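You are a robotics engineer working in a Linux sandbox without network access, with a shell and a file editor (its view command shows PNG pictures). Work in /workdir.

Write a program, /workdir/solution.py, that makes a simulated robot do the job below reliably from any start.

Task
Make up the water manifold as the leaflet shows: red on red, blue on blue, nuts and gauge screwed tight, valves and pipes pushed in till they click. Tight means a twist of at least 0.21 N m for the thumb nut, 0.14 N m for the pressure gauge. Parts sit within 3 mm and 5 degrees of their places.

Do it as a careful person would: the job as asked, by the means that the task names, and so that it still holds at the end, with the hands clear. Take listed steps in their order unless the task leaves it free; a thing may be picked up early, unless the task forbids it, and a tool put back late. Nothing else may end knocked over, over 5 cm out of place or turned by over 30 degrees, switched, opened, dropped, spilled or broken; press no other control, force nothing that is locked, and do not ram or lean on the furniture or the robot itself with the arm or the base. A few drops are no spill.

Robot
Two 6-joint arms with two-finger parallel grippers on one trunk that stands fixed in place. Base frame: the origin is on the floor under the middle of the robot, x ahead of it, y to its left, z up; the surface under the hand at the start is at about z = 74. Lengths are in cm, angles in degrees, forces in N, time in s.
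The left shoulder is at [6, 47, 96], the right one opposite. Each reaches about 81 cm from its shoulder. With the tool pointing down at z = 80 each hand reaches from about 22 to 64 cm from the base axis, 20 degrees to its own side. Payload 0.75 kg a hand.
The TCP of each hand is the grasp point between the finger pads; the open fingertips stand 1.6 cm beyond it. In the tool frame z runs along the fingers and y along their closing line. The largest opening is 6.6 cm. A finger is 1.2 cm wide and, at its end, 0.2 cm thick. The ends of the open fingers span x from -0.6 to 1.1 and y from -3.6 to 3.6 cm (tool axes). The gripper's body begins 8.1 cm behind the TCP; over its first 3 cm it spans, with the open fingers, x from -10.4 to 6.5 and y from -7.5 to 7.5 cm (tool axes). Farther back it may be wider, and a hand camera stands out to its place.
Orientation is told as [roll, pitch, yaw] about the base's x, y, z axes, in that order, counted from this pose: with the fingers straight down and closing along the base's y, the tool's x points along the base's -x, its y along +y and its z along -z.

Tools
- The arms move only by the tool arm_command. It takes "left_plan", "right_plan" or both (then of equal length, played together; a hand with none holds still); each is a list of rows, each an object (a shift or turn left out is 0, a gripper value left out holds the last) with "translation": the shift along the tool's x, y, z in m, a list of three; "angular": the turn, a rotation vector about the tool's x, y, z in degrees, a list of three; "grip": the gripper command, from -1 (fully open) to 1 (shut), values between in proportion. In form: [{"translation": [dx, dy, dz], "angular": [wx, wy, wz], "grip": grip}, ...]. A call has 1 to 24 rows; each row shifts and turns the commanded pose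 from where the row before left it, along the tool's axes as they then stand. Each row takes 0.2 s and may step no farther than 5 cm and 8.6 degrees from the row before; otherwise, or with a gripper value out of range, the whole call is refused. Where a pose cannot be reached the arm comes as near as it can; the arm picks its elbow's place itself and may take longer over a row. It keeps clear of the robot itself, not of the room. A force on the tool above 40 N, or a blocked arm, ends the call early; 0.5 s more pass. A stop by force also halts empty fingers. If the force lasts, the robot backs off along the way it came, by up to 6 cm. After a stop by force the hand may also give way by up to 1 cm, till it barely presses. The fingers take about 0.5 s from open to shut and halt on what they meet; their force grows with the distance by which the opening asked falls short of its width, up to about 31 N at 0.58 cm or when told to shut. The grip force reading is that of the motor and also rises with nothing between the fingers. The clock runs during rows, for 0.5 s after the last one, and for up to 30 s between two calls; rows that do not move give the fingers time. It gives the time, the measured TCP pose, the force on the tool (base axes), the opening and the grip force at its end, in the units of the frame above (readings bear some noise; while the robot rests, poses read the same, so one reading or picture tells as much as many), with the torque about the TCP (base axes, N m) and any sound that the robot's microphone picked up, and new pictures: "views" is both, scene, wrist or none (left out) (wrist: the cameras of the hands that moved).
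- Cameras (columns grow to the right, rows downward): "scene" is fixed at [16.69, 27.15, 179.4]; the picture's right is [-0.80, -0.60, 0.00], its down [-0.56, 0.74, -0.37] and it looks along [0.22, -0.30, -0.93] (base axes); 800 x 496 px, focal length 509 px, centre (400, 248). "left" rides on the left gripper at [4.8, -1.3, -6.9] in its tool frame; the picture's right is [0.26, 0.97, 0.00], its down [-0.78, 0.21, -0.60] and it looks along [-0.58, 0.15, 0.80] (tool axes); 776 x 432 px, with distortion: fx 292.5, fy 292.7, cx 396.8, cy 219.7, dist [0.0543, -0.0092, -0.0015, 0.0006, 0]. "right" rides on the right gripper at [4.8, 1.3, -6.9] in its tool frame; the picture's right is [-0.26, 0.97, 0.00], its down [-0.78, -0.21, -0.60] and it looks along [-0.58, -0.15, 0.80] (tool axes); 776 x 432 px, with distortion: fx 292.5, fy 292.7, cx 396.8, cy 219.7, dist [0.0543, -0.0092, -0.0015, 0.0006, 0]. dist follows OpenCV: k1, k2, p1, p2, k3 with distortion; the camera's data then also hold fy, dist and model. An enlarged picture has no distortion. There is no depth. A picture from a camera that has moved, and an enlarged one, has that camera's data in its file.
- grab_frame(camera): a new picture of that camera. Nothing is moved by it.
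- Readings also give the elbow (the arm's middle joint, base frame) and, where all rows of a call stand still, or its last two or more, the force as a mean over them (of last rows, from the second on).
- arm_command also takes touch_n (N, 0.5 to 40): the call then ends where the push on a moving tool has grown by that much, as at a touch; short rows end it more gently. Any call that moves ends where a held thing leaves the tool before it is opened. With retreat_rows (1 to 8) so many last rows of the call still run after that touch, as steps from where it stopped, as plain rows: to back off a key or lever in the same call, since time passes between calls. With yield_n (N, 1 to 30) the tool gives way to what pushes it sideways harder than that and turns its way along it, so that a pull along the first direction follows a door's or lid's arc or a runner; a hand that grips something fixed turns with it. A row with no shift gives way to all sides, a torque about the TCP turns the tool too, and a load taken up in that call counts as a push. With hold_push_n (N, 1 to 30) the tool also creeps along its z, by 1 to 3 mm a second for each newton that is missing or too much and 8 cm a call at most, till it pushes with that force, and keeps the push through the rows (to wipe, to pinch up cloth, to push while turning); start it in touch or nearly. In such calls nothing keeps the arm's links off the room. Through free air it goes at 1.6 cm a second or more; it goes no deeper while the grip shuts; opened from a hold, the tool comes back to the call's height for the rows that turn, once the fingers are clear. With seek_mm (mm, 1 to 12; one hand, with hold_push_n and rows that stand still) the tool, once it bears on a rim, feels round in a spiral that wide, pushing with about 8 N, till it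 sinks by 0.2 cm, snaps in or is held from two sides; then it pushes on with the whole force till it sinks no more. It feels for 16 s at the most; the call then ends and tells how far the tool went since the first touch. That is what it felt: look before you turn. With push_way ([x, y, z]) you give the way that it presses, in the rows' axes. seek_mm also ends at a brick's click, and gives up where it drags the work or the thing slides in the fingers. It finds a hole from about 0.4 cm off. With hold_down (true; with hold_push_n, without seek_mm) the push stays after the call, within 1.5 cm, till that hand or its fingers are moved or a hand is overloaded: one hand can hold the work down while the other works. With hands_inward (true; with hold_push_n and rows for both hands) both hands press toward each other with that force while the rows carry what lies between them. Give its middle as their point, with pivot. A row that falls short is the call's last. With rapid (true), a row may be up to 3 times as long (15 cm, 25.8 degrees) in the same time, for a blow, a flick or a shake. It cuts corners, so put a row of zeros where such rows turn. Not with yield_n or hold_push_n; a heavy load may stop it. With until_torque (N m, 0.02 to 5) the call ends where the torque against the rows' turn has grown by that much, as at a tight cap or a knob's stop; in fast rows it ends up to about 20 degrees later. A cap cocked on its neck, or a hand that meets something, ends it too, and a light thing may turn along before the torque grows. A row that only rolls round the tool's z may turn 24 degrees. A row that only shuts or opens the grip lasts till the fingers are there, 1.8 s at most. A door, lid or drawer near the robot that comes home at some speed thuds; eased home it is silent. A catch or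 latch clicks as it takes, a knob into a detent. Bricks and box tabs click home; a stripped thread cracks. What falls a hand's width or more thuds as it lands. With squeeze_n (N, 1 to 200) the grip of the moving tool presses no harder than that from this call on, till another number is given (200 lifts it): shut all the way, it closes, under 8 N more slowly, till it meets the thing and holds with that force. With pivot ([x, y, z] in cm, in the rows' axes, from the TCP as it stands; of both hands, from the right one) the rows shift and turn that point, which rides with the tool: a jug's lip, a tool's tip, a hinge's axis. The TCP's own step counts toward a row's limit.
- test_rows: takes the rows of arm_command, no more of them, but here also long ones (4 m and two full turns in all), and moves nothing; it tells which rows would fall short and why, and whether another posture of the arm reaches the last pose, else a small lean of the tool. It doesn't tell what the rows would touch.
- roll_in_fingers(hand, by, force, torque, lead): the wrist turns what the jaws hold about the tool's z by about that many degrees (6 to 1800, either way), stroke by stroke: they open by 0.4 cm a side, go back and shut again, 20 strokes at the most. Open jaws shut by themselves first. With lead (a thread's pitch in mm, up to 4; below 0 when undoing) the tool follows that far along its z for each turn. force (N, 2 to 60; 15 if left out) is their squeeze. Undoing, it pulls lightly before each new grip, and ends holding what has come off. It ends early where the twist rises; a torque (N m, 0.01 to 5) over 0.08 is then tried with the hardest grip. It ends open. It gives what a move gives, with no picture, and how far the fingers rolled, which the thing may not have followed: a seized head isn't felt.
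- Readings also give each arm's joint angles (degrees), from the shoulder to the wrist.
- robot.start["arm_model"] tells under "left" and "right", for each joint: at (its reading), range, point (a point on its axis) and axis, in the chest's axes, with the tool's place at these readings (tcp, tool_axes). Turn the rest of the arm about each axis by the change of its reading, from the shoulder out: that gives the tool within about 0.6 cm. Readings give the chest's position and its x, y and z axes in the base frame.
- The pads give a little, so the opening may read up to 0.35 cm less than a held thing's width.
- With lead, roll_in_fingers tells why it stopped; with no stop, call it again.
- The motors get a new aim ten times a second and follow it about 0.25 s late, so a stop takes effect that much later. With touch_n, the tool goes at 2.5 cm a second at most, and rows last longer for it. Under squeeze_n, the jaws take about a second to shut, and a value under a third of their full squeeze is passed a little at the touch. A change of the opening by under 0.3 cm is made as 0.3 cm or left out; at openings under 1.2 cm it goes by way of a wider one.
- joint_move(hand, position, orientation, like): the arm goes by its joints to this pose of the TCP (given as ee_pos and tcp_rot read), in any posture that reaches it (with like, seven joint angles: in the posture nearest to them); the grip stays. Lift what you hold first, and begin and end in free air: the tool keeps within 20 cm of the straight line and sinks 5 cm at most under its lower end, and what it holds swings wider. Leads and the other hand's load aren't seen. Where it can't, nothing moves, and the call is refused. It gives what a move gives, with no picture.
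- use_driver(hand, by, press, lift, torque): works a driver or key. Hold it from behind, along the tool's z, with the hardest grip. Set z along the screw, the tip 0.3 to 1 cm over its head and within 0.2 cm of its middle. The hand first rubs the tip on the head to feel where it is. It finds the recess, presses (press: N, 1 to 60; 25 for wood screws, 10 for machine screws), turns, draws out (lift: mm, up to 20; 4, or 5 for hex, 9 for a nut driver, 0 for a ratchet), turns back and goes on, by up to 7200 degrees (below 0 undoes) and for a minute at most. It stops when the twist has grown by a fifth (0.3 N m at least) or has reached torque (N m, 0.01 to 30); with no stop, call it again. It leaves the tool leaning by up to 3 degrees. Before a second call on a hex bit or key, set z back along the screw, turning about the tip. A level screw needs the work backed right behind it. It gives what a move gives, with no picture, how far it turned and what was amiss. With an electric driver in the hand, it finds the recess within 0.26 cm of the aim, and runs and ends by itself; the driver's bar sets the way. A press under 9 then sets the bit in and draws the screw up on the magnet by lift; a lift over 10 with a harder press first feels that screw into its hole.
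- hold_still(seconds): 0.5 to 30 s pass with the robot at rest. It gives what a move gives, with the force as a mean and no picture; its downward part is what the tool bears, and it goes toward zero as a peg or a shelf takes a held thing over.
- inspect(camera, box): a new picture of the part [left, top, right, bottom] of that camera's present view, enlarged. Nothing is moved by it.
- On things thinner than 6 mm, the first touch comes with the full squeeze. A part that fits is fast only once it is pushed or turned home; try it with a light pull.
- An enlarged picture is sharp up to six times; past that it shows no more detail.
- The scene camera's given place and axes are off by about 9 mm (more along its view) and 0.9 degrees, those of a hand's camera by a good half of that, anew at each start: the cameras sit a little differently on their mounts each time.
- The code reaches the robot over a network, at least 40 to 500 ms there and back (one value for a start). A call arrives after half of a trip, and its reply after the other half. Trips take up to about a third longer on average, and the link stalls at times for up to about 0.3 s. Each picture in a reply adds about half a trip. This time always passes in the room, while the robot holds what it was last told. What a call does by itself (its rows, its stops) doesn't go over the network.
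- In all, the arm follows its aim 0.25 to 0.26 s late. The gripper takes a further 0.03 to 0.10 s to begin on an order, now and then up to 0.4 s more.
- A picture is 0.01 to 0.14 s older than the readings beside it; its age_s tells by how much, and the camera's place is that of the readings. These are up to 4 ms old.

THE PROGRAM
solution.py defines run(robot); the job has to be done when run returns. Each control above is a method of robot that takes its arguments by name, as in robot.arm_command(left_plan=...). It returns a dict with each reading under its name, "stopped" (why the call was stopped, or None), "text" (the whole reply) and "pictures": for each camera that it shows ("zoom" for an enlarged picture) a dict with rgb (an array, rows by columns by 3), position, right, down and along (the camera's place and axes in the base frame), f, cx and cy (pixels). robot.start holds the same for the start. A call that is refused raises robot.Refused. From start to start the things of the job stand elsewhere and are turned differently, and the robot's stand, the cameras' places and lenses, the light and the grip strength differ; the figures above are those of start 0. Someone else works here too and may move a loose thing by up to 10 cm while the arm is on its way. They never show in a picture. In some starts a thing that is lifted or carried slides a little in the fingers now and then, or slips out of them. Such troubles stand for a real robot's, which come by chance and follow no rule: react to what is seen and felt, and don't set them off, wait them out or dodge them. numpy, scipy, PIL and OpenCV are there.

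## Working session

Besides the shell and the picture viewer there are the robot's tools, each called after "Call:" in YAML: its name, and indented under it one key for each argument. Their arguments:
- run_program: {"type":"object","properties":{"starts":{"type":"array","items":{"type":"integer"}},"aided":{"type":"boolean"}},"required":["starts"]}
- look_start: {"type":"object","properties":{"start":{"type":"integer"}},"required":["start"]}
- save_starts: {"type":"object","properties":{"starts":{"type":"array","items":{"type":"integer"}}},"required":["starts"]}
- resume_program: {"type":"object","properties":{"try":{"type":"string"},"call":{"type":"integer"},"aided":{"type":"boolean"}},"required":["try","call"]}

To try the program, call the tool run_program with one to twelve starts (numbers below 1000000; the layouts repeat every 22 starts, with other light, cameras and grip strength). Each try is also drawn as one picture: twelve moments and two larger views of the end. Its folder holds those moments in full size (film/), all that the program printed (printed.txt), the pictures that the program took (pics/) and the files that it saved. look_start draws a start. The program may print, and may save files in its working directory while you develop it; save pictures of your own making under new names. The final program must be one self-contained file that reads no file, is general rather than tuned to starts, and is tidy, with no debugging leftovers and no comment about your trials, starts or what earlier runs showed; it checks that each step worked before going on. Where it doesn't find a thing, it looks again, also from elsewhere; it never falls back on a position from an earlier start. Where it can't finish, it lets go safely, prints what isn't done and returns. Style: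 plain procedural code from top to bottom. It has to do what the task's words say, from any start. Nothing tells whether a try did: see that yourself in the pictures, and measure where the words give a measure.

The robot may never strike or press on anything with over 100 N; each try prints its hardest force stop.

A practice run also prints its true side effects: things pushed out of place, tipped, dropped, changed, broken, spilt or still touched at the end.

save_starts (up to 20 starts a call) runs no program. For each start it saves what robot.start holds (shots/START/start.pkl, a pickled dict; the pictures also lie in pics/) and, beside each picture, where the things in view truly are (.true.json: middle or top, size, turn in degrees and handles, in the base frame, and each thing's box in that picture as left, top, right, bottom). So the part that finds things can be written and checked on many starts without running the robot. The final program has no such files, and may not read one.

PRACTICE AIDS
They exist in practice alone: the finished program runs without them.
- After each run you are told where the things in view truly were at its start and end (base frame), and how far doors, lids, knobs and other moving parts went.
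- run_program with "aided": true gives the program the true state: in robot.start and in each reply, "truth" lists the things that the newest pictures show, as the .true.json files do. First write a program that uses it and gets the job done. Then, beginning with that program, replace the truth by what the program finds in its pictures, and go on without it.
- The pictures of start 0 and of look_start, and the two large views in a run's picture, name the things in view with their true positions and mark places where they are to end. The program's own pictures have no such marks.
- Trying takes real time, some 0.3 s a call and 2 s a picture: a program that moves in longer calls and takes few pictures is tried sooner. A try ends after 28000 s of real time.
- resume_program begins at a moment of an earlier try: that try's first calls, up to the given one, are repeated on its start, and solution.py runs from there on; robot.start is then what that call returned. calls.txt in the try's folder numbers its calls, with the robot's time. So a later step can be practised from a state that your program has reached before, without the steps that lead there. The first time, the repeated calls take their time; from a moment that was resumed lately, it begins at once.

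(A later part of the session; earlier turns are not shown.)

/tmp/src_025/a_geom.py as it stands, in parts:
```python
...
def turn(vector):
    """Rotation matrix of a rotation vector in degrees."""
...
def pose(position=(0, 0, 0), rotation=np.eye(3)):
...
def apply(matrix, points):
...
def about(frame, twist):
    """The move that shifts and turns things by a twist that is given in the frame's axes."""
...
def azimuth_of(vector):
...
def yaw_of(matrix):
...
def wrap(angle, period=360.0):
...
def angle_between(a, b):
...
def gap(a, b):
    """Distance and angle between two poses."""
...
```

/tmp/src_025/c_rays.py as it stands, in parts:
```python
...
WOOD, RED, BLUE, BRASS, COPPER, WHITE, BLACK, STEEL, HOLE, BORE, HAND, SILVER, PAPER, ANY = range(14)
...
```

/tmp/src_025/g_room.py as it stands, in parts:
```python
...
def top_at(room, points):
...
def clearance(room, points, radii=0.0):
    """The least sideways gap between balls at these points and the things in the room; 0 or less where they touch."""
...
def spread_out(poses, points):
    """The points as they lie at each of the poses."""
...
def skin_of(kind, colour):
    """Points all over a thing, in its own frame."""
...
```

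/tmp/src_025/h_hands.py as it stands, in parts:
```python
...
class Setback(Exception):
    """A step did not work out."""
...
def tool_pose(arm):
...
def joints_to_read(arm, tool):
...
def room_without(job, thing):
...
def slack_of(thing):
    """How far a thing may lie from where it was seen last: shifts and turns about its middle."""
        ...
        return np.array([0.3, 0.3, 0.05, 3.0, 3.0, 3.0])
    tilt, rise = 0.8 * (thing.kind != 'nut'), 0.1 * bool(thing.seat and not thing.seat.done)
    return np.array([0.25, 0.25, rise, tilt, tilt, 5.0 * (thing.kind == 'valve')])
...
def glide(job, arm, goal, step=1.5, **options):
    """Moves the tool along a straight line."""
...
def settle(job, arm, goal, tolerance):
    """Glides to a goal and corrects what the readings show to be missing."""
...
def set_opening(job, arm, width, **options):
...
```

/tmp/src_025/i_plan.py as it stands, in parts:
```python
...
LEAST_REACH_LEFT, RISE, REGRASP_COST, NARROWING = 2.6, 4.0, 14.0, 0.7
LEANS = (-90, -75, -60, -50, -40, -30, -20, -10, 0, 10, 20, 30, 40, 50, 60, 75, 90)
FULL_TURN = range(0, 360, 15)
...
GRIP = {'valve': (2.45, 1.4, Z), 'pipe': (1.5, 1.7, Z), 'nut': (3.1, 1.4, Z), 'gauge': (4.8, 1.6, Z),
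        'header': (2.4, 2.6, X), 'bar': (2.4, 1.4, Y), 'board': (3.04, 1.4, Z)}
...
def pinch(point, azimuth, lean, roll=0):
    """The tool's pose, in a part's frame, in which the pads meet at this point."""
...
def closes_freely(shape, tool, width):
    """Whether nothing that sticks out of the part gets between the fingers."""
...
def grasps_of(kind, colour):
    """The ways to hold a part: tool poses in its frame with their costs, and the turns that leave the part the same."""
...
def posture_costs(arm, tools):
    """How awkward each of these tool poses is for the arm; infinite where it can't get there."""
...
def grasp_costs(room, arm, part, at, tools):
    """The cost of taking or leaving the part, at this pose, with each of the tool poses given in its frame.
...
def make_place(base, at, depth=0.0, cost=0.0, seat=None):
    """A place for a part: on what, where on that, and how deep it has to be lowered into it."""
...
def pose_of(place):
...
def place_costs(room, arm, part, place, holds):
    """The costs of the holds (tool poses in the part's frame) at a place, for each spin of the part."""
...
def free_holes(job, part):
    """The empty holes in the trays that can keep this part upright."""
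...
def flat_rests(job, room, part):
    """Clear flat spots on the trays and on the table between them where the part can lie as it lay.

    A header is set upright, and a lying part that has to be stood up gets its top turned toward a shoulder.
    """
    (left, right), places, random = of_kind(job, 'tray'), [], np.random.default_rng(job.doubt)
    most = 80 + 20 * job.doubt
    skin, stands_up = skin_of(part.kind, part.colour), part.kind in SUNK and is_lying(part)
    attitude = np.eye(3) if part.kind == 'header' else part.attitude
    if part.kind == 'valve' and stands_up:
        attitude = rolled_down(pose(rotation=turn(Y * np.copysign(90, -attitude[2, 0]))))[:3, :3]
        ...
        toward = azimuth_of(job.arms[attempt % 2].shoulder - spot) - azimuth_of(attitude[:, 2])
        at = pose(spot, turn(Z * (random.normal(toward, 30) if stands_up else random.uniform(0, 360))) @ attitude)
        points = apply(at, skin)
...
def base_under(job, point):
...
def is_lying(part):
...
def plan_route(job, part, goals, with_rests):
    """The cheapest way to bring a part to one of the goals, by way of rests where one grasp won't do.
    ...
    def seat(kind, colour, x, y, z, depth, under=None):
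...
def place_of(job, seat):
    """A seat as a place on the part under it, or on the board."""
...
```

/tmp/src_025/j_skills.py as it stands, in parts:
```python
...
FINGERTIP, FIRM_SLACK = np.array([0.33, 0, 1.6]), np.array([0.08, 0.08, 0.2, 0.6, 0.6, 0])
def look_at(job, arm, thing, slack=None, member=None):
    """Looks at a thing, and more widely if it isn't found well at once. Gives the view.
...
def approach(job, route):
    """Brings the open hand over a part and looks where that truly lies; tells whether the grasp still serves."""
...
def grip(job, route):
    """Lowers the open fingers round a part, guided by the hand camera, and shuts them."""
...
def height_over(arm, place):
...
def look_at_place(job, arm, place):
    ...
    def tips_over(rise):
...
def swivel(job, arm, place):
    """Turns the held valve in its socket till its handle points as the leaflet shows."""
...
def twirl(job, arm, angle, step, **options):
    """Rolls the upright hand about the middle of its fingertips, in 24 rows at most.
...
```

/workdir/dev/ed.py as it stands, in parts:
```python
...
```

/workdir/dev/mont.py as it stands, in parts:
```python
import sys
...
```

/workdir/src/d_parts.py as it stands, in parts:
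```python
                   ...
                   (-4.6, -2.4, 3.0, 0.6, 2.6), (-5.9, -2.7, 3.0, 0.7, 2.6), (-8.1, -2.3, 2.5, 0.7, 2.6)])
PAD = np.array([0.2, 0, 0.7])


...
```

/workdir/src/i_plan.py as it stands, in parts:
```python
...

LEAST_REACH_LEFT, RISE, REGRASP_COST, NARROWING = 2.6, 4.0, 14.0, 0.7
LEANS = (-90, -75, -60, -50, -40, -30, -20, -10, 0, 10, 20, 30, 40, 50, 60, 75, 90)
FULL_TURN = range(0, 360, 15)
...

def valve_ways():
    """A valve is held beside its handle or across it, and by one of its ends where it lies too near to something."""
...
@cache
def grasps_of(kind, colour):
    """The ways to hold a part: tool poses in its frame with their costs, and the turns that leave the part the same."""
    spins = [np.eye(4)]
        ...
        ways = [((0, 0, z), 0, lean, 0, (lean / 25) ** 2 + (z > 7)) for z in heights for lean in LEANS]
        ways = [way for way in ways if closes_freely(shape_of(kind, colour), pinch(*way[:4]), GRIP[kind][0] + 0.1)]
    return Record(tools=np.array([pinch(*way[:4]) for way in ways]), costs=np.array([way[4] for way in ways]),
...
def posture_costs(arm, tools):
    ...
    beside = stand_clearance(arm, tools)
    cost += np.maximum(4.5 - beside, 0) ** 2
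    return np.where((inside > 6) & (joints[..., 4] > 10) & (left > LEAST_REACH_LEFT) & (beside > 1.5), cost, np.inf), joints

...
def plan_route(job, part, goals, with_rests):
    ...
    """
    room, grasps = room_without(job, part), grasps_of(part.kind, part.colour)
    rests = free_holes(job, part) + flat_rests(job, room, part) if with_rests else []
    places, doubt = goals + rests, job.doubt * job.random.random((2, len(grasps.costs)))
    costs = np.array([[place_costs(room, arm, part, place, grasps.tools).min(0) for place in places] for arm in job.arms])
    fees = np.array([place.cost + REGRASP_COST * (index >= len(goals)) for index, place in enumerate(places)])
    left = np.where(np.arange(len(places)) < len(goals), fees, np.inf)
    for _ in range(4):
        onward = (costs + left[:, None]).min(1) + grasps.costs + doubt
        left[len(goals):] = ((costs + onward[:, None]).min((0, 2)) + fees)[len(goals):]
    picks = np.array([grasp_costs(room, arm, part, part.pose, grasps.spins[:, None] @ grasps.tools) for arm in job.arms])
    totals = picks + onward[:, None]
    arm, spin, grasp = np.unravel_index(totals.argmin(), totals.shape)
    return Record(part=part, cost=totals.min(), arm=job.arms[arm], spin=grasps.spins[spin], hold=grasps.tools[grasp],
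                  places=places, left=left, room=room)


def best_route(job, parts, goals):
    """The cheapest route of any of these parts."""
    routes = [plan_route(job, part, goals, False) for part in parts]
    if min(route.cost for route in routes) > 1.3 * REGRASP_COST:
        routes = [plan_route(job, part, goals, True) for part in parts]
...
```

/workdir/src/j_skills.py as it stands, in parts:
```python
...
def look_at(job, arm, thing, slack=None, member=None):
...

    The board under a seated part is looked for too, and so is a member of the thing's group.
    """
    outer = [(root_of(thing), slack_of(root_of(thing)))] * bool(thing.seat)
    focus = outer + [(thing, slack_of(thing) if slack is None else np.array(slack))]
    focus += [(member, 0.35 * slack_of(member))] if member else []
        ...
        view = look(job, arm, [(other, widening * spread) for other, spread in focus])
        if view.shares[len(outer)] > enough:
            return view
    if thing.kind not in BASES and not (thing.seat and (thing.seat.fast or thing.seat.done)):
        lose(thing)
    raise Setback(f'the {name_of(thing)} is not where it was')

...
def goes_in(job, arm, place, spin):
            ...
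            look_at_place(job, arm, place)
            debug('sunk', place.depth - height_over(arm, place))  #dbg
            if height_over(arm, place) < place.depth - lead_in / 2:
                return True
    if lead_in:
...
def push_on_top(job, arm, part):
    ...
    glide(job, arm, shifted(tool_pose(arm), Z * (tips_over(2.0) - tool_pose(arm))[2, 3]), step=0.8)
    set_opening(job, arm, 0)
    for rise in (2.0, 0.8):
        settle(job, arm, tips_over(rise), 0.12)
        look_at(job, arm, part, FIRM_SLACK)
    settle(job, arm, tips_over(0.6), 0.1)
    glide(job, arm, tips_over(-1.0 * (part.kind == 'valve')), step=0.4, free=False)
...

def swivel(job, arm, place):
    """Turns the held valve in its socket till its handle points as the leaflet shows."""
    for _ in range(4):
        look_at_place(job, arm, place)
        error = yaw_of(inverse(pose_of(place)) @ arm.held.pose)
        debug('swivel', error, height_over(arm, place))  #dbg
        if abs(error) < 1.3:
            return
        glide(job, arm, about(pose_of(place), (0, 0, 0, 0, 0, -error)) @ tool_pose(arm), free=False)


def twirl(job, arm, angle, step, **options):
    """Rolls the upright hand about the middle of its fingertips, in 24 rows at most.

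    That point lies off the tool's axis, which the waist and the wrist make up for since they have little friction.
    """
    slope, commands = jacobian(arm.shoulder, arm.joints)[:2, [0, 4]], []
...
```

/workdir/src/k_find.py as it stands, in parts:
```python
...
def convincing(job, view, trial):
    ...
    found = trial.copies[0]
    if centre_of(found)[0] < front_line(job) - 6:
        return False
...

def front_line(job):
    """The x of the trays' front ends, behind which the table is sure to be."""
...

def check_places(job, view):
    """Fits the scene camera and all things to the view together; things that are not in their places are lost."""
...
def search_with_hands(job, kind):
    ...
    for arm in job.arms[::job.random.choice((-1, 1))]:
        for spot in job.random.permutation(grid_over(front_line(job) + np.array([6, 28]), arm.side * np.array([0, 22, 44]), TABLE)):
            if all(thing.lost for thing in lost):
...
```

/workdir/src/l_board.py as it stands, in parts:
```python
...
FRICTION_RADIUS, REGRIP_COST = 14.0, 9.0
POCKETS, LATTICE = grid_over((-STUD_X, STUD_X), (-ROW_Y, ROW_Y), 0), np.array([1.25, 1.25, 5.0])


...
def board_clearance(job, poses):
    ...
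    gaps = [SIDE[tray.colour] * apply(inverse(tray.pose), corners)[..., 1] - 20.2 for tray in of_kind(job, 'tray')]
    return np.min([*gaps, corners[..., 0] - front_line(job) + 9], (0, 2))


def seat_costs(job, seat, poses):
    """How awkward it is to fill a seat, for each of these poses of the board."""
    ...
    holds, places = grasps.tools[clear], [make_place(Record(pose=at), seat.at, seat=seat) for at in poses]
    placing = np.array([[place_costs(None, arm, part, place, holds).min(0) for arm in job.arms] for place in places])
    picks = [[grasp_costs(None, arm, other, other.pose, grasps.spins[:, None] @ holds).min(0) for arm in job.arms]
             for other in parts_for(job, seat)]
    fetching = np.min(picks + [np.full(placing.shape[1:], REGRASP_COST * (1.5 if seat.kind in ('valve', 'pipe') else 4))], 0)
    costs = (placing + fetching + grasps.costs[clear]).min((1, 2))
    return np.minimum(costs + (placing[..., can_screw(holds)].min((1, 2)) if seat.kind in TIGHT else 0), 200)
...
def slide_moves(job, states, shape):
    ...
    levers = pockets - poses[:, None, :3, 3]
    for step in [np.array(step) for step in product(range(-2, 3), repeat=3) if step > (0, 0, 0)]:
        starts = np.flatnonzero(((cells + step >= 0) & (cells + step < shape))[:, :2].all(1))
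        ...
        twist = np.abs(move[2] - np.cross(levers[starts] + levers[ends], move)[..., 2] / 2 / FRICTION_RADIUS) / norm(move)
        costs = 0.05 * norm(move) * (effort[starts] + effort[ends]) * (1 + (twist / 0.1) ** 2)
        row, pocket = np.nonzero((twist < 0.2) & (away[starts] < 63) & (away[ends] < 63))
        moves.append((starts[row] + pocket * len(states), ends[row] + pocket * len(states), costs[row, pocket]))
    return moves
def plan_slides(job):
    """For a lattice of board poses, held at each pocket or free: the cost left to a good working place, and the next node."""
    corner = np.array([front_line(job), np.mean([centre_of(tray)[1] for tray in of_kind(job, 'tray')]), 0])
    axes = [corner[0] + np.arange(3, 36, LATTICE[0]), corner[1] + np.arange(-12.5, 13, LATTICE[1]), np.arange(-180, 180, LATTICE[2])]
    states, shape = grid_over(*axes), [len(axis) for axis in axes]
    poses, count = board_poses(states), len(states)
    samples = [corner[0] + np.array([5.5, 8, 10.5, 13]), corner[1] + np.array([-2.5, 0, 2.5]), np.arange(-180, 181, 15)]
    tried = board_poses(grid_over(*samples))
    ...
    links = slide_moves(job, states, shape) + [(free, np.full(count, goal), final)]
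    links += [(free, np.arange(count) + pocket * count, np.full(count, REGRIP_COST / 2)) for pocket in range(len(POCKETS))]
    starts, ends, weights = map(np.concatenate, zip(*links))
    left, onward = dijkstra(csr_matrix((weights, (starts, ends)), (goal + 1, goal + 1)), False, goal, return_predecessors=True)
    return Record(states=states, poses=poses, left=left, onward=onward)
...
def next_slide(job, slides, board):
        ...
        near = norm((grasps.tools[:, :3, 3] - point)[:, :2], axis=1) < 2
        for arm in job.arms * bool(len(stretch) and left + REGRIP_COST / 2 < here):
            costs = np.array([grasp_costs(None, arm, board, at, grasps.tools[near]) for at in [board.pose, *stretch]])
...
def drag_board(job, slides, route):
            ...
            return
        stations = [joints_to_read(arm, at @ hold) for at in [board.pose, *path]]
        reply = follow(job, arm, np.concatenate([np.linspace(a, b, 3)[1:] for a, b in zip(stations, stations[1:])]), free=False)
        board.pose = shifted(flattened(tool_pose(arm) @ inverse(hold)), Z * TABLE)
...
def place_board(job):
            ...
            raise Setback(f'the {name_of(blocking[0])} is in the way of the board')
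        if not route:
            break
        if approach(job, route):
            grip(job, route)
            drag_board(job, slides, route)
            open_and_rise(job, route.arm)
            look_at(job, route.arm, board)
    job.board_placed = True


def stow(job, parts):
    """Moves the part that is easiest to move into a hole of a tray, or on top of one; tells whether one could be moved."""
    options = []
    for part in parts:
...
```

```bash
cd /workdir && python3 - <<'EOF'
import sys; sys.path.insert(0,'dev')
from ed import *
# ---- C
redo('src/k_find.py',"def front_line(job):","def check_places",'''def table_edge(job):
    """The x of the table's front edge, judged from the trays."""
    return np.mean([centre_of(tray)[0] - 20 for tray in of_kind(job, 'tray') if not tray.lost] or [0])


''')
edit('src/k_find.py',"< front_line(job) - 6:","< table_edge(job) - 3:","front_line(job) + np.array([6, 28])","table_edge(job) + np.array([9, 30])")
edit('src/l_board.py',"corners[..., 0] - front_line(job) + 9]","corners[..., 0] - table_edge(job) + 6.5]",
"np.array([front_line(job), np.mean","np.array([table_edge(job), np.mean",
"np.arange(3, 36, LATTICE[0])","np.arange(5.5, 38.5, LATTICE[0])",
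"np.array([5.5, 8, 10.5, 13])","np.array([8, 10.5, 13, 15.5])",
'''POCKETS, LATTICE = grid_over((-STUD_X, STUD_X), (-ROW_Y, ROW_Y), 0), np.array([1.25, 1.25, 5.0])
''','''POCKETS, BOARD_FEET = grid_over((-STUD_X, STUD_X), (-ROW_Y, ROW_Y), 0), grid_over((-14.7, 14.7), (-8.2, 8.2), 0)
LATTICE = np.array([1.25, 1.25, 5.0])
''',
'''def seat_costs(job''','''def foot_catches(job, starts, ends):
    """Whether a foot of the board that hangs over the table's edge has to come back between these poses."""
    before, after = (spread_out(poses, BOARD_FEET)[..., 0] - table_edge(job) for poses in (starts, ends))
    return ((before < 0.8) & (after > -2.5) & (after > before + 0.3)).any(-1)


def seat_costs(job''',
"for step in product(range(-2, 3), repeat=3) if step > (0, 0, 0)]","for step in product(range(-2, 3), repeat=3) if any(step)]",
"(1 + (twist / 0.1) ** 2)\n","(1 + (twist / 0.1) ** 2)\n        costs += 40 * foot_catches(job, poses[starts], poses[ends])[:, None]\n",
'''    links += [(free, np.arange(count) + pocket * count, np.full(count, REGRIP_COST / 2)) for pocket in range(len(POCKETS))]
''','''    for held in np.arange(len(POCKETS) * count).reshape(-1, count):
        links += [(*pair, np.full(count, REGRIP_COST / 2)) for pair in ((free, held), (held, free))]
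''',
"csr_matrix((weights, (starts, ends)), (goal + 1, goal + 1)), False, goal,","csr_matrix((weights, (ends, starts)), (goal + 1, goal + 1)), True, goal,",
'''        stations = [joints_to_read(arm, at @ hold) for at in [board.pose, *path]]
''','''        stations = np.array([board.pose, *path])
        if foot_catches(job, stations[:-1], stations[1:]).any() or job.doubt > 2:
            stations = [board.pose, *(pose(Z * 1.2) @ stations), path[-1]]
        stations = [joints_to_read(arm, at @ hold) for at in stations]
''',
'''        if not route:
            break
        if approach(job, route):
            grip(job, route)
            drag_board(job, slides, route)
            open_and_rise(job, route.arm)
            look_at(job, route.arm, board)
    job.board_placed = True
''','''        if not route:
            job.board_placed, job.doubt = True, 0
            return
        if approach(job, route):
            before = board.pose
            grip(job, route)
            drag_board(job, slides, route)
            open_and_rise(job, route.arm)
            look_at(job, route.arm, board)
            if max(np.divide(gap(board.pose, before), (0.4, 1.5))) < 1:
                break
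    raise Setback('the board did not get to its place')
''',
"bool(len(stretch) and left + REGRIP_COST / 2 < here)","bool(len(stretch) and left + REGRIP_COST / 2 + 8 * job.doubt < here)",
'''    placing = np.array([[place_costs(None, arm, part, place, holds).min(0) for arm in job.arms] for place in places])
''','''    placing = grasps.costs[clear] + [[place_costs(None, arm, part, place, holds).min(0) for arm in job.arms] for place in places]
''',
"(placing + fetching + grasps.costs[clear]).min((1, 2))","(placing + fetching).min((1, 2))")
# ---- B, E, F, H, I
edit('src/j_skills.py',
'''    The board under a seated part is looked for too, and so is a member of the thing's group.
    """
    outer = [(root_of(thing), slack_of(root_of(thing)))] * bool(thing.seat)
''','''    The board or tray in which a part stands is looked for too, and so is a member of the thing's group.
    """
    outer = [(root_of(thing), slack_of(root_of(thing)))] * (thing.depth > 0)
''',
'''        if view.shares[len(outer)] > enough:
            return view
''','''        if view.shares[len(outer)] > enough:
            return view
    if thing.kind == 'tray':
        return view
''',
'''            if height_over(arm, place) < place.depth - lead_in / 2:
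''','''            if angle_between(arm.held.pose[:3, 2], Z) > 3.5:
                return False
            if height_over(arm, place) < place.depth - lead_in / 2:
''',
"debug('sunk', place.depth - height_over(arm, place))","debug('sunk', place.depth - height_over(arm, place), 'tilt', angle_between(arm.held.pose[:3, 2], Z))",
'''    set_opening(job, arm, 0)
    for rise in (2.0, 0.8):
        settle(job, arm, tips_over(rise), 0.12)
        look_at(job, arm, part, FIRM_SLACK)
''','''    for rise in (2.0, 1.0):
        settle(job, arm, tips_over(rise), 0.12)
        look_at(job, arm, part, FIRM_SLACK)
    settle(job, arm, tips_over(1.0), 0.2)
    set_opening(job, arm, 0)
''')
redo('src/j_skills.py',"def swivel(","def twirl(",'''def swivel(job, arm, place):
    """Turns the held valve in its socket till its handle points as the leaflet shows; it may roll in the fingers at first."""
    before, extra = np.inf, 0
    for _ in range(8):
        look_at_place(job, arm, place)
        error = yaw_of(inverse(pose_of(place)) @ arm.held.pose)
        extra = (extra + 1) * (abs(error - before) < 0.3 * abs(error))
        goal = about(pose_of(place), (0, 0, 0, 0, 0, -error - np.copysign(extra, error))) @ tool_pose(arm)
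        debug('swivel', error, height_over(arm, place), extra)  #dbg
        if abs(error) < 1.3 or not np.isfinite(posture_costs(arm, goal[None])[0][0]):
            return
        glide(job, arm, goal, free=False)
        before = error


''')
edit('src/h_hands.py',"0.1 * bool(thing.seat and not thing.seat.done)","0.08 * (thing.depth > 0 and not (thing.seat and thing.seat.done))")
# ---- D, G, I, J
redo('src/i_plan.py',"def valve_ways():","@cache\ndef grasps_of",'''def makeshift_ways(heights, azimuths):
    """Holds with the very tips, from the side or from the foot, for a part that lies far off or near to something."""
    return [((0, 0, z) - short * pinch((0, 0, z), azimuth, lean)[:3, 2], azimuth, lean, 0, MAKESHIFT_COST + 20 * short)
            for z in heights for azimuth in azimuths for short in (0.25, 0.55)
            for lean in (*range(-150, -60, 20), *range(70, 160, 20))]


def valve_ways():
    """A valve is held beside its handle or across it. It is best held by the flats of its socket, and not seen end-on."""
    beside = [((0, 0, z), azimuth, lean, 0, (lean / 25) ** 2 + (z < 6) / 2 + (azimuth % 45 == 0))
              for z in (5.9, 6.8) for azimuth in np.arange(0, 360, 22.5) for lean in LEANS[1:-1] if abs(wrap(azimuth, 180)) > 40]
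    beside = [way for way in beside if closes_freely(shape_of('valve', RED), pinch(*way[:4]), GRIP['valve'][0] + 0.1)]
    across = [(turn(Z * (side + off)) @ (-0.25 * np.sign(lean), (-0.6, 0.6)[side > 0], 4.7), side + off, lean, 0,
               (lean / 35) ** 2 + (off / 15) ** 2 + 1 if abs(lean) <= 90 else MAKESHIFT_COST)
              for side in (0, 180) for off in range(-30, 31, 10) for lean in (-135, -110, *LEANS, 110, 135)]
    return [(*way[:4], way[4] + 3 * (angle_between(apply(pinch(*way[:4]), CAMERA) - Z * VALVE_TOP, Z) < 20))
            for way in beside + across] + makeshift_ways((0.9, 7.1), FULL_TURN)


''')
edit('src/i_plan.py',
"LEAST_REACH_LEFT, RISE, REGRASP_COST, NARROWING = 2.6, 4.0, 14.0, 0.7\n","LEAST_REACH_LEFT, RISE, NARROWING, REGRASP_COST, MAKESHIFT_COST = 2.6, 4.0, 0.7, 14.0, 25.0\n",
'''        ways = [way for way in ways if closes_freely(shape_of(kind, colour)''','''        ways += [((0, 0, heights[0]), 0, lean, 0, 15) for lean in (-3, 3)] * (kind in TIGHT) + makeshift_ways(heights[:1], (0,))
        ways = [way for way in ways if closes_freely(shape_of(kind, colour)''',
"    cost += np.maximum(4.5 - beside, 0) ** 2\n","    cost += np.maximum(4.5 - beside, 0) ** 2 + (np.maximum(LEAST_REACH_LEFT + 0.8 - left, 0) / 0.25) ** 2\n",
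"> 1.3 * REGRASP_COST:","> 1.3 * REGRASP_COST and not parts[0].seat:")
redo('src/i_plan.py',"    room, grasps = room_without(job, part), grasps_of(part.kind, part.colour)\n    rests","def best_route",'''    room, grasps = room_without(job, part), grasps_of(part.kind, part.colour)
    picks = np.array([grasp_costs(room, arm, part, part.pose, grasps.spins[:, None] @ grasps.tools) for arm in job.arms])
    useful = (grasps.costs < MAKESHIFT_COST) | np.isfinite(picks).any((0, 1))
    holds, hold_costs = grasps.tools[useful], grasps.costs[useful] + job.doubt * job.random.random((2, useful.sum()))
    places = goals + (free_holes(job, part) + flat_rests(job, room, part) if with_rests else [])
    costs = np.array([[place_costs(room, arm, part, place, holds).min(0) for place in places] for arm in job.arms])
    fees = np.array([place.cost + REGRASP_COST * (index >= len(goals)) for index, place in enumerate(places)])
    left = np.where(np.arange(len(places)) < len(goals), fees, np.inf)
    for _ in range(4):
        onward = (costs + left[:, None]).min(1) + hold_costs
        left[len(goals):] = ((costs + onward[:, None]).min((0, 2)) + fees)[len(goals):]
    totals = picks[..., useful] + onward[:, None]
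    arm, spin, grasp = np.unravel_index(totals.argmin(), totals.shape)
    return Record(part=part, cost=totals.min(), arm=job.arms[arm], spin=grasps.spins[spin], hold=holds[grasp],
                  places=places, left=left, room=room)


''')
edit('src/d_parts.py',"PAD = np.array([0.2, 0, 0.7])\n","PAD, CAMERA = np.array([0.2, 0, 0.7]), np.array([4.8, 0, -6.9])\n")
EOF
cat > /tmp/h3.py <<'EOF'
exec(open('/workdir/dev/t4.py').read())
for k,c in (('valve',RED),('pipe',RED),('nut',None),('gauge',None)):
    g=grasps_of(k,c); print(k,len(g.costs),(g.costs<25).sum())
for p,kind in (('025_start41:72','valve'),('025_start45:311','valve'),('025_start33:500','gauge')):
    job=state(p)
    for part in of_kind(job,kind):
        if is_lying(part) and not part.lost:
            why(job,part); t=time.time()
            r=plan_route(job,part,free_holes(job,part),True); print('ROUTE',r.cost,r.arm.name,apply(r.hold,PAD),angle_between(r.hold[:3,2],-Z),'%.1fs'%(time.time()-t))
EOF
python3 /tmp/h3.py
```

```text
valve 1490 474
pipe 54 34
nut 39 19
gauge 39 19
red valve [61.48 23.95 75.58] axis [ 1.    0.05 -0.05] y [ 0.06 -0.97  0.25]
  left dist 63.4 az -21 axis az 3 n 1490 reachable 116 clear 118 both 34 best left of clear 12.0
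    cost 0.7 lean 37.0 pad [0.41 0.11 0.55] left 9.9
    cost 0.8 lean 37.0 pad [0.18 0.05 0.74] left 9.7
    cost 0.9 lean 39.0 pad [0.36 0.21 0.55] left 7.5
    cost 1.0 lean 42.0 pad [ 0.44 -0.48  4.7 ] left 7.1
  right dist 92.8 az 50 axis az 3 n 1490 reachable 0 clear 118 both 0 best left of clear -16.1
ROUTE 85.15448338310489 left [ 0.44 -0.48  4.7 ] 135.0 1.9s
blue valve [46.13 -7.52 75.48] axis [ 0.87 -0.5  -0.04] y [-0.46 -0.82  0.33]
  left dist 71.1 az -52 axis az -30 n 1490 reachable 22 clear 76 both 2 best left of clear 4.7
    cost 3.9 lean 42.0 pad [ 0.42 -0.    0.55] left 4.7
    cost 5.7 lean 42.0 pad [ 0.19 -0.    0.74] left 4.5
  right dist 57.7 az 41 axis az -30 n 1490 reachable 185 clear 76 both 22 best left of clear 12.2
    cost 0.9 lean 21.0 pad [0.45 0.26 0.71] left 7.4
    cost 0.9 lean 21.0 pad [0.45 0.26 0.71] left 7.5
    cost 0.9 lean 21.0 pad [0.2  0.12 0.81] left 7.4
    cost 0.9 lean 21.0 pad [0.2  0.12 0.81] left 7.4
ROUTE 72.54475056016011 left [ 0.42 -0.    0.55] 130.0 2.9s
gauge [54.81  8.58 74.48] axis [-0.55 -0.49  0.68] y [-0.83  0.43 -0.37]
  left dist 61.9 az -40 axis az -139 n 936 reachable 102 clear 82 both 3 best left of clear 6.3
    cost 8.0 lean 34.0 pad [ 0.52 -0.    3.39] left 6.3
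    cost 15.4 lean 34.0 pad [0.52 0.   3.39] left 6.2
    cost 50.5 lean 50.0 pad [ 0.55 -0.    3.2 ] left 4.6
  right dist 72.4 az 49 axis az -139 n 936 reachable 78 clear 82 both 0 best left of clear 2.0
ROUTE 106.90036183184775 left [-0.52  0.    3.39] 70.0 3.4s
```

```bash
cd /workdir && cat > /tmp/h4.py <<'EOF'
exec(open('/workdir/dev/t4.py').read())
import collections
rnd=np.random.default_rng(int(sys.argv[1])); t0=time.time()
job=state('025_start40:307'); print(table_edge(job),[a.shoulder for a in job.arms])
res=collections.defaultdict(list)
while time.time()-t0<400:
  for kind in sys.argv[2:]:
    part=[t for t in of_kind(job,kind) if not t.seat][0]; keep=dict(vars(part)); room=room_without(job,part)
    while True:
        spot=np.array([rnd.uniform(table_edge(job)+3,66),rnd.uniform(-30,45),0]); spot[2]=top_at(room,spot)
        ps=rest_poses(part,spot); tip=RESTS[kind][rnd.integers(len(RESTS[kind]))][0]
        ps=[p for p in ps if abs(angle_between(p[:3,2],Z)-tip)<1]; at=ps[rnd.integers(len(ps))]
        if kind=='valve' and tip==90 and abs(at[2,1])>.35: continue
        pts=apply(at,skin_of(kind,part.colour)); d=min(norm((spot-a.shoulder)[:2]) for a in job.arms)
        if spot[2]<77 and np.ptp(top_at(room,pts))<.1 and clearance(room,pts+Z*.3)>1.5 and d<68: break
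    part.pose=at; come_to_rest(part,make_place(base_under(job,spot),None))
    goals=[place_of(job,s) for s in job.seats if s.kind==kind and not s.part] if kind in TIGHT else free_holes(job,part)
    r=plan_route(job,part,goals,True)
    res[kind,tip].append((r.cost,d))
    if not np.isfinite(r.cost) and tip!=180: print(kind,tip,spot,'d %.0f'%d,'axis az %.0f'%azimuth_of(at[:3,2]))
    vars(part).update(keep)
for k,v in sorted(res.items()):
    v=np.array(v); print(k,len(v),'none',np.isinf(v[:,0]).sum(),'median',np.median(v[:,0]).round())
EOF
(python3 /tmp/h4.py 0 valve pipe > /tmp/o1 2>&1 &) ; python3 /tmp/h4.py 1 nut gauge; sleep 15; cat /tmp/o1
```

```text
29.882968025909946 [array([ 6.  , 47.  , 96.02]), array([  6.  , -47.  ,  96.02])]
gauge 50 [60.7   8.21 74.  ] d 67 axis az 90
nut 90 [38.8  -0.28 76.  ] d 57 axis az 90
('gauge', 0) 23 none 0 median 19.0
('gauge', 50) 24 none 1 median 24.0
('gauge', 90) 22 none 0 median 37.0
('gauge', 180) 21 none 21 median inf
('nut', 0) 25 none 0 median 5.0
('nut', 90) 33 none 1 median 48.0
('nut', 180) 32 none 32 median inf
29.882968025909946 [array([ 6.  , 47.  , 96.02]), array([  6.  , -47.  ,  96.02])]
valve 90 [52.56 -4.66 74.  ] d 63 axis az 105
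pipe 90 [56.93 -8.99 74.  ] d 64 axis az -30
valve 90 [ 58.07 -21.76  76.4 ] d 58 axis az 180
valve 90 [52.61 -3.32 74.  ] d 64 axis az 60
valve 90 [ 62.53 -13.03  74.  ] d 66 axis az -15
valve 90 [ 58.19 -11.76  74.  ] d 63 axis az -75
valve 90 [59.85 -9.21 74.  ] d 66 axis az -15
valve 90 [ 61.2  -21.99  76.4 ] d 61 axis az 15
pipe 90 [ 59.41 -11.71  74.  ] d 64 axis az -75
valve 90 [54.17 -9.78 74.  ] d 61 axis az -15
valve 90 [ 58.96 -24.73  76.4 ] d 57 axis az -45
valve 90 [51.85 -4.8  74.  ] d 62 axis az -105
('pipe', 0) 27 none 0 median 2.0
('pipe', 90) 7 none 2 median 92.0
('pipe', 180) 24 none 24 median inf
('valve', 0) 20 none 0 median 2.0
('valve', 90) 24 none 10 median 67.0
('valve', 180) 14 none 8 median inf
```

```bash
cd /workdir && grep -h -o "SETBACK.*" runs/0{1,2}*/debug.txt | cut -c1-70 | sort | uniq -c | sort -rn | head -30; grep "slipped" runs/0{1,2}*/debug.txt | cut -c1-120; ls runs | tr '\n' ' ' | cut -c1-1500
```

```text
     31 SETBACK no way to carry the nut was found
     14 SETBACK no blue valve is found
     12 SETBACK the gauge is not where it was
     12 SETBACK no way to carry the gauge was found
     11 SETBACK the nut is not where it was
     10 SETBACK the red header is not where it was
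     10 SETBACK the fingers did not get round the blue valve
      9 SETBACK the red valve is in the way of the board
      9 SETBACK the gauge did not go in
      8 SETBACK the blue valve is in the way of the board
      8 SETBACK no way to carry the red header was found
      5 SETBACK the blue valve sits badly in the hand
      5 SETBACK the blue tray is not where it was
      3 SETBACK the nut is not home
      3 SETBACK the arm was stopped on its way
      2 SETBACK the red valve slipped out of the fingers
      2 SETBACK the red pipe is not where it was
      2 SETBACK the red header slipped out of the fingers
      2 SETBACK the fingers missed the red valve
      2 SETBACK the fingers missed the blue valve
      2 SETBACK the board is not where it was
      2 SETBACK the blue valve is not where it was
      2 SETBACK the blue pipe is not where it was
      2 SETBACK the bar slipped out of the fingers
      2 SETBACK no way to carry the blue header was found
      1 SETBACK the red valve is not home
      1 SETBACK the red valve did not go in
      1 SETBACK the nut did not go in
      1 SETBACK the fingers missed the nut
      1 SETBACK the blue valve slipped out of the fingers
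runs/022_start23/debug.txt:#256 538s == SETBACK the red valve slipped out of the fingers
runs/022_start26/debug.txt:#126 272s == SETBACK the red header slipped out of the fingers
runs/022_start28/debug.txt:#349 618s == SETBACK the bar slipped out of the fingers
runs/025_start35/debug.txt:#594 1037s == SETBACK the red header slipped out of the fingers
runs/025_start40/debug.txt:#195 376s == SETBACK the bar slipped out of the fingers
runs/025_start50/debug.txt:#895 1628s == SETBACK the red valve slipped out of the fingers
runs/025_start50/debug.txt:#963 1730s == SETBACK the blue valve slipped out of the fingers
002_start0 003_start11 004_start0 005_start0 005_start22 006_start0 007_start0 008_start0 009_start0 010_start0 011_start0 012_start0 013_start0 014_start0 015_start0 016_start0 017_start0 018_start0 019_start0 020_start23 020_start24 020_start25 020_start26 020_start27 020_start28 020_start29 020_start30 020_start31 020_start32 021_start29 021_start30 022_start23 022_start25 022_start26 022_start28 022_start29 022_start30 022_start32 023_start0 024_start30 025_start33 025_start34 025_start35 025_start36 025_start37 025_start38 025_start39 025_start40 025_start41 025_start44 025_start45 025_start50 
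```

```bash
cd /workdir && python3 - <<'EOF'
import sys; sys.path.insert(0,'dev')
from ed import *
edit('src/i_plan.py',
'''    A header is set upright, and a lying part that has to be stood up gets its top turned toward a shoulder.
''','''    A header is set upright, another part that stands on its head is laid on its side, and a lying part that has to
    be stood up mostly gets its top turned toward a shoulder.
''',
'''part.kind in SUNK and is_lying(part)
    attitude = np.eye(3) if part.kind == 'header' else part.attitude
''','''part.kind in (*SUNK, *TIGHT) and is_lying(part)
    on_head = stands_up and part.attitude[2, 2] < -0.7
    attitude = np.eye(3) if part.kind == 'header' else turn(Y * 90) if on_head else part.attitude
''',
"random.normal(toward, 30) if stands_up else","random.normal(toward, 30) if stands_up and attempt % 6 > 1 + 2 * on_head else")
EOF
sed -i 's/if not np.isfinite(r.cost) and tip!=180: print(kind.*/if not np.isfinite(r.cost): why(job,part)/; s/<400/<200/' /tmp/h4.py
(python3 /tmp/h4.py 0 valve pipe > /tmp/o1 2>&1 &) ; python3 /tmp/h4.py 1 nut gauge | grep -v "reachable 0" | cut -c1-150| tail -32; sleep 15; grep -v "reachable 0" /tmp/o1 | cut -c1-150
```

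```text
nut [38.13 41.44 77.95] axis [ 0. -0. -1.] y [ 0. -1.  0.]
  left dist 32.6 az -10 axis az -90 n 936 reachable 252 clear 0 both 0 best left of clear -99.0
nut [59.25 20.4  75.55] axis [ 0. -0. -1.] y [ 0. -1.  0.]
  left dist 59.5 az -27 axis az -90 n 936 reachable 89 clear 0 both 0 best left of clear -99.0
nut [44.5  43.09 77.95] axis [ 0. -0. -1.] y [ 0. -1.  0.]
  left dist 38.7 az -6 axis az -90 n 936 reachable 257 clear 0 both 0 best left of clear -99.0
nut [58.63 39.75 77.95] axis [ 0. -0. -1.] y [ 0. -1.  0.]
  left dist 53.1 az -8 axis az -90 n 936 reachable 162 clear 0 both 0 best left of clear -99.0
nut [57.58 -3.04 75.55] axis [ 0. -0. -1.] y [ 0. -1.  0.]
  right dist 67.8 az 40 axis az -90 n 936 reachable 22 clear 0 both 0 best left of clear -99.0
nut [52.68  7.45 75.55] axis [ 0. -0. -1.] y [ 0. -1.  0.]
  left dist 61.2 az -40 axis az -90 n 936 reachable 78 clear 0 both 0 best left of clear -99.0
nut [49.57 39.8  77.95] axis [ 0. -0. -1.] y [ 0. -1.  0.]
  left dist 44.2 az -9 axis az -90 n 936 reachable 237 clear 0 both 0 best left of clear -99.0
nut [51.5  37.97 77.95] axis [ 0. -0. -1.] y [ 0. -1.  0.]
  left dist 46.4 az -11 axis az -90 n 936 reachable 220 clear 0 both 0 best left of clear -99.0
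nut [54.07  2.46 75.55] axis [ 0. -0. -1.] y [ 0. -1.  0.]
  left dist 65.5 az -43 axis az -90 n 936 reachable 44 clear 0 both 0 best left of clear -99.0
  right dist 69.0 az 46 axis az -90 n 936 reachable 9 clear 0 both 0 best left of clear -99.0
nut [57.05  2.34 75.55] axis [ 0. -0. -1.] y [ 0. -1.  0.]
  left dist 67.8 az -41 axis az -90 n 936 reachable 19 clear 0 both 0 best left of clear -99.0
nut [ 63.49 -24.62  77.95] axis [ 0. -0. -1.] y [ 0. -1.  0.]
  right dist 61.7 az 21 axis az -90 n 936 reachable 88 clear 0 both 0 best left of clear -99.0
nut [56.93 26.92 77.95] axis [ 0. -0. -1.] y [ 0. -1.  0.]
  left dist 54.7 az -22 axis az -90 n 936 reachable 161 clear 0 both 0 best left of clear -99.0
('gauge', 0) 11 none 0 median 18.0
('gauge', 50) 9 none 1 median 23.0
('gauge', 90) 13 none 0 median 46.0
('gauge', 180) 9 none 0 median 75.0
('nut', 0) 9 none 0 median 15.0
('nut', 90) 16 none 1 median 44.0
('nut', 180) 17 none 14 median inf
29.882968025909946 [array([ 6.  , 47.  , 96.02]), array([  6.  , -47.  ,  96.02])]
red valve [53.33 -8.91 75.24] axis [-0.26  0.97  0.  ] y [-0.93 -0.25  0.28]
  left dist 70.0 az -48 axis az 105 n 1490 reachable 31 clear 67 both 0 best left of clear -0.7
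  right dist 62.6 az 42 axis az 105 n 1490 reachable 134 clear 67 both 6 best left of clear 7.6
    cost 1.7 lean 24.0 pad [-0.45  0.26  0.71] left 6.8
    cost 1.8 lean 24.0 pad [-0.2   0.12  0.81] left 6.7
    cost 6.3 lean 40.0 pad [-0.41  0.11  0.55] left 3.5
    cost 11.5 lean 42.0 pad [-0.36  0.21  0.55] left 7.6
red pipe [ 62.36 -12.94  84.  ] axis [ 0. -0. -1.] y [ 0. -1.  0.]
  right dist 65.9 az 31 axis az -90 n 1296 reachable 59 clear 160 both 32 best left of clear 10.9
    cost 1.3 lean 50.0 pad [-0.19  0.    5.84] left 7.9
    cost 1.3 lean 30.0 pad [-0.27  0.07  5.52] left 5.2
    cost 1.5 lean 30.0 pad [-0.24  0.14  5.52] left 5.4
    cost 1.5 lean 30.0 pad [-0.12  0.03  5.78] left 5.1
red valve [62.46 32.04 84.  ] axis [ 0.  0. -1.] y [0.26 0.97 0.  ]
  left dist 58.4 az -15 axis az 75 n 1490 reachable 291 clear 273 both 101 best left of clear 17.8
    cost 0.3 lean 30.0 pad [0.11 0.06 0.68] left 10.8
    cost 0.3 lean 30.0 pad [ 0.27 -0.07  0.42] left 12.1
    cost 0.3 lean 50.0 pad [0.14 0.14 0.74] left 12.3
    cost 0.3 lean 30.0 pad [0.09 0.09 0.68] left 8.9
red valve [ 61.62 -25.17  84.  ] axis [ 0.  0. -1.] y [0.26 0.97 0.  ]
  right dist 59.6 az 21 axis az 75 n 1490 reachable 283 clear 242 both 85 best left of clear 15.7
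    cost 0.3 lean 30.0 pad [ 0.03 -0.12  0.68] left 8.7
    cost 0.3 lean 30.0 pad [ 0.12 -0.    0.68] left 9.0
    cost 0.3 lean 30.0 pad [ 0.27 -0.07  0.42] left 10.6
    cost 0.3 lean 30.0 pad [ 0.28 -0.    0.42] left 9.0
red pipe [ 55.15 -15.35  84.  ] axis [ 0. -0. -1.] y [ 0. -1.  0.]
  right dist 58.5 az 33 axis az -90 n 1296 reachable 135 clear 125 both 23 best left of clear 14.8
    cost 0.6 lean 30.0 pad [-0.27 -0.07  5.52] left 8.7
    cost 0.7 lean 30.0 pad [-0.12 -0.03  5.78] left 8.7
    cost 0.8 lean 30.0 pad [-0.24 -0.14  5.52] left 6.3
    cost 0.8 lean 30.0 pad [-0.11 -0.06  5.78] left 6.2
red pipe [36.61  0.54 86.  ] axis [ 0. -0. -1.] y [ 0. -1.  0.]
  left dist 55.6 az -57 axis az -90 n 1296 reachable 126 clear 60 both 36 best left of clear 14.6
    cost 1.0 lean 30.0 pad [ 0.19 -0.19  5.52] left 5.7
    cost 1.1 lean 30.0 pad [ 0.09 -0.09  5.78] left 5.7
    cost 1.3 lean 30.0 pad [ 0.19 -0.19  5.52] left 5.7
    cost 1.4 lean 30.0 pad [ 0.14 -0.24  5.52] left 8.5
  right dist 56.5 az 57 axis az -90 n 1296 reachable 120 clear 60 both 27 best left of clear 12.9
    cost 1.4 lean 30.0 pad [0.14 0.24 5.52] left 8.2
    cost 1.5 lean 30.0 pad [0.09 0.09 5.78] left 5.4
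    cost 1.5 lean 30.0 pad [0.19 0.19 5.52] left 5.4
    cost 1.8 lean 30.0 pad [0.14 0.24 5.52] left 8.1
red pipe [52.18 -6.25 74.92] axis [ 0.87 -0.5   0.  ] y [-0.  0.  1.]
  right dist 63.4 az 37 axis az -30 n 1296 reachable 67 clear 25 both 7 best left of clear 2.1
    cost 45.3 lean 36.0 pad [-0.26  0.45  5.81] left 8.8
    cost 45.3 lean 30.0 pad [-0.27  0.48  6.  ] left 6.6
    cost 45.3 lean 30.0 pad [-0.28  0.48  6.  ] left 6.4
    cost 47.2 lean 25.0 pad [-0.13  0.5   5.81] left 4.5
red valve [ 62.32 -23.36  84.  ] axis [-0.  0. -1.] y [-0.87  0.5   0.  ]
  right dist 61.3 az 23 axis az 150 n 1490 reachable 255 clear 248 both 80 best left of clear 14.4
    cost 0.3 lean 30.0 pad [0.27 0.07 0.42] left 9.3
    cost 0.3 lean 30.0 pad [0.03 0.12 0.68] left 7.5
    cost 0.3 lean 30.0 pad [ 0.12 -0.    0.68] left 7.6
    cost 0.3 lean 50.0 pad [ 0.19 -0.    0.74] left 11.6
red valve [ 62.37 -21.4   77.64] axis [-1.  0.  0.] y [0.   0.96 0.28]
  right dist 58.4 az 26 axis az 180 n 1490 reachable 306 clear 83 both 32 best left of clear 9.3
    cost 0.4 lean 16.0 pad [ 0.44 -0.48  4.7 ] left 7.6
    cost 0.4 lean 16.0 pad [ 0.44 -0.48  4.7 ] left 7.3
    cost 0.4 lean 20.0 pad [0.5  0.13 1.09] left 6.5
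    cost 0.8 lean 20.0 pad [0.23 0.06 0.99] left 6.4
red pipe [ 55.92 -15.32  84.  ] axis [ 0. -0. -1.] y [ 0. -1.  0.]
  right dist 59.1 az 32 axis az -90 n 1296 reachable 131 clear 127 both 27 best left of clear 14.3
    cost 0.6 lean 30.0 pad [-0.27 -0.07  5.52] left 8.1
    cost 0.7 lean 30.0 pad [-0.12 -0.03  5.78] left 8.1
    cost 0.9 lean 30.0 pad [-0.27  0.    5.52] left 10.2
    cost 0.9 lean 30.0 pad [-0.12  0.    5.78] left 10.0
red pipe [58.78 -9.6  84.  ] axis [ 0. -0. -1.] y [ 0. -1.  0.]
  right dist 64.7 az 35 axis az -90 n 1296 reachable 75 clear 160 both 28 best left of clear 12.0
    cost 0.8 lean 30.0 pad [-0.19  0.19  5.52] left 6.4
    cost 0.8 lean 30.0 pad [-0.24  0.14  5.52] left 6.5
    cost 0.8 lean 30.0 pad [-0.09  0.09  5.78] left 6.2
    cost 0.8 lean 30.0 pad [-0.11  0.06  5.78] left 6.3
red valve [50.14 -6.86 75.24] axis [0.5  0.87 0.  ] y [-0.83  0.48  0.28]
  left dist 68.7 az -48 axis az 60 n 1490 reachable 42 clear 63 both 0 best left of clear -0.9
  right dist 63.4 az 43 axis az 60 n 1490 reachable 149 clear 63 both 6 best left of clear 5.2
    cost 1.8 lean 25.0 pad [-0.52  0.    0.71] left 5.2
    cost 2.0 lean 25.0 pad [-0.23  0.    0.81] left 5.1
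    cost 2.4 lean 25.0 pad [-0.52  0.    0.71] left 4.8
    cost 3.9 lean 25.0 pad [-0.23  0.    0.81] left 4.8
red pipe [ 58.02 -24.33  86.4 ] axis [ 0. -0. -1.] y [ 0. -1.  0.]
  right dist 56.7 az 24 axis az -90 n 1296 reachable 170 clear 152 both 50 best left of clear 13.9
    cost 0.2 lean 30.0 pad [-0.24 -0.14  5.52] left 9.6
    cost 0.2 lean 30.0 pad [-0.11 -0.06  5.78] left 9.6
    cost 0.2 lean 30.0 pad [-0.19 -0.19  5.52] left 7.0
    cost 0.3 lean 30.0 pad [-0.09 -0.09  5.78] left 7.0
red valve [ 58.28 -12.26  75.24] axis [ 0.97 -0.26  0.  ] y [-0.25 -0.93  0.28]
  right dist 65.6 az 31 axis az -15 n 1490 reachable 102 clear 92 both 23 best left of clear 8.6
    cost 2.4 lean 42.0 pad [0.36 0.21 6.75] left 5.1
    cost 2.7 lean 42.0 pad [0.17 0.1  6.94] left 4.9
    cost 3.1 lean 29.0 pad [0.39 0.39 0.9 ] left 4.5
    cost 3.2 lean 40.0 pad [0.41 0.11 0.55] left 5.1
red valve [57.43 -7.51 75.24] axis [ 0.26 -0.97  0.  ] y [0.93 0.25 0.28]
  right dist 63.2 az 34 axis az -75 n 1490 reachable 120 clear 113 both 21 best left of clear 8.3
    cost 4.0 lean 16.0 pad [-0.55  0.    7.1 ] left 4.0
    cost 4.2 lean 25.0 pad [-0.52  0.    1.09] left 3.9
    cost 4.2 lean 16.0 pad [-0.25  0.    7.1 ] left 3.9
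    cost 4.3 lean 16.0 pad [-0.55  0.    7.1 ] left 3.8
red pipe [51.67 -3.38 84.  ] axis [ 0. -0. -1.] y [ 0. -1.  0.]
  left dist 68.0 az -48 axis az -90 n 1296 reachable 30 clear 135 both 0 best left of clear 3.0
  right dist 63.2 az 44 axis az -90 n 1296 reachable 89 clear 131 both 18 best left of clear 7.9
    cost 0.4 lean 30.0 pad [-0.07  0.27  5.52] left 6.5
    cost 0.4 lean 30.0 pad [-0.03  0.12  5.78] left 6.4
    cost 0.8 lean 30.0 pad [-0.14  0.24  5.52] left 7.6
    cost 0.8 lean 30.0 pad [-0.06  0.11  5.78] left 7.4
red valve [55.78 -7.75 75.24] axis [ 0.97 -0.26  0.  ] y [0.25 0.93 0.28]
  right dist 65.5 az 35 axis az -15 n 1490 reachable 109 clear 94 both 16 best left of clear 7.8
    cost 1.6 lean 25.0 pad [-0.52  0.    0.71] left 5.4
    cost 2.2 lean 43.0 pad [-0.42  0.    0.55] left 7.8
    cost 3.2 lean 25.0 pad [-0.23  0.    0.81] left 5.3
    cost 5.0 lean 40.0 pad [-0.41  0.11  0.55] left 4.1
red pipe [49.18 20.4  84.  ] axis [ 0. -0. -1.] y [ 0. -1.  0.]
  left dist 50.7 az -32 axis az -90 n 1296 reachable 192 clear 54 both 17 best left of clear 8.1
    cost 2.1 lean 30.0 pad [-0.14  0.24  5.52] left 8.1
    cost 3.7 lean 30.0 pad [-0.03  0.12  5.78] left 5.5
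    cost 3.8 lean 30.0 pad [-0.07  0.27  5.52] left 5.5
    cost 4.0 lean 30.0 pad [-0.06  0.11  5.78] left 8.1
red valve [ 57.14 -23.45  77.64] axis [0.97 0.26 0.  ] y [ 0.25 -0.93  0.28]
  right dist 60.1 az 24 axis az 15 n 1490 reachable 248 clear 66 both 29 best left of clear 10.5
    cost 0.4 lean 20.0 pad [ 0.44 -0.48  4.7 ] left 6.8
    cost 1.4 lean 21.0 pad [ 0.35 -0.55  4.7 ] left 6.5
    cost 1.9 lean 24.0 pad [0.45 0.26 6.91] left 5.1
    cost 2.7 lean 20.0 pad [0.5  0.13 6.91] left 4.4
('pipe', 0) 12 none 0 median 3.0
('pipe', 90) 5 none 1 median 92.0
('pipe', 180) 13 none 8 median inf
('valve', 0) 8 none 0 median 4.0
('valve', 90) 15 none 7 median 65.0
('valve', 180) 7 none 3 median 100.0
```

```bash
cd /workdir && python3 dev/mont.py view/a.png 3 0.55 $(for r in 39 40 35 44 50 37; do ls runs/025_start$r/pics/*_scene.png | sed -n 3p; done)
```

```text
(no output)
```

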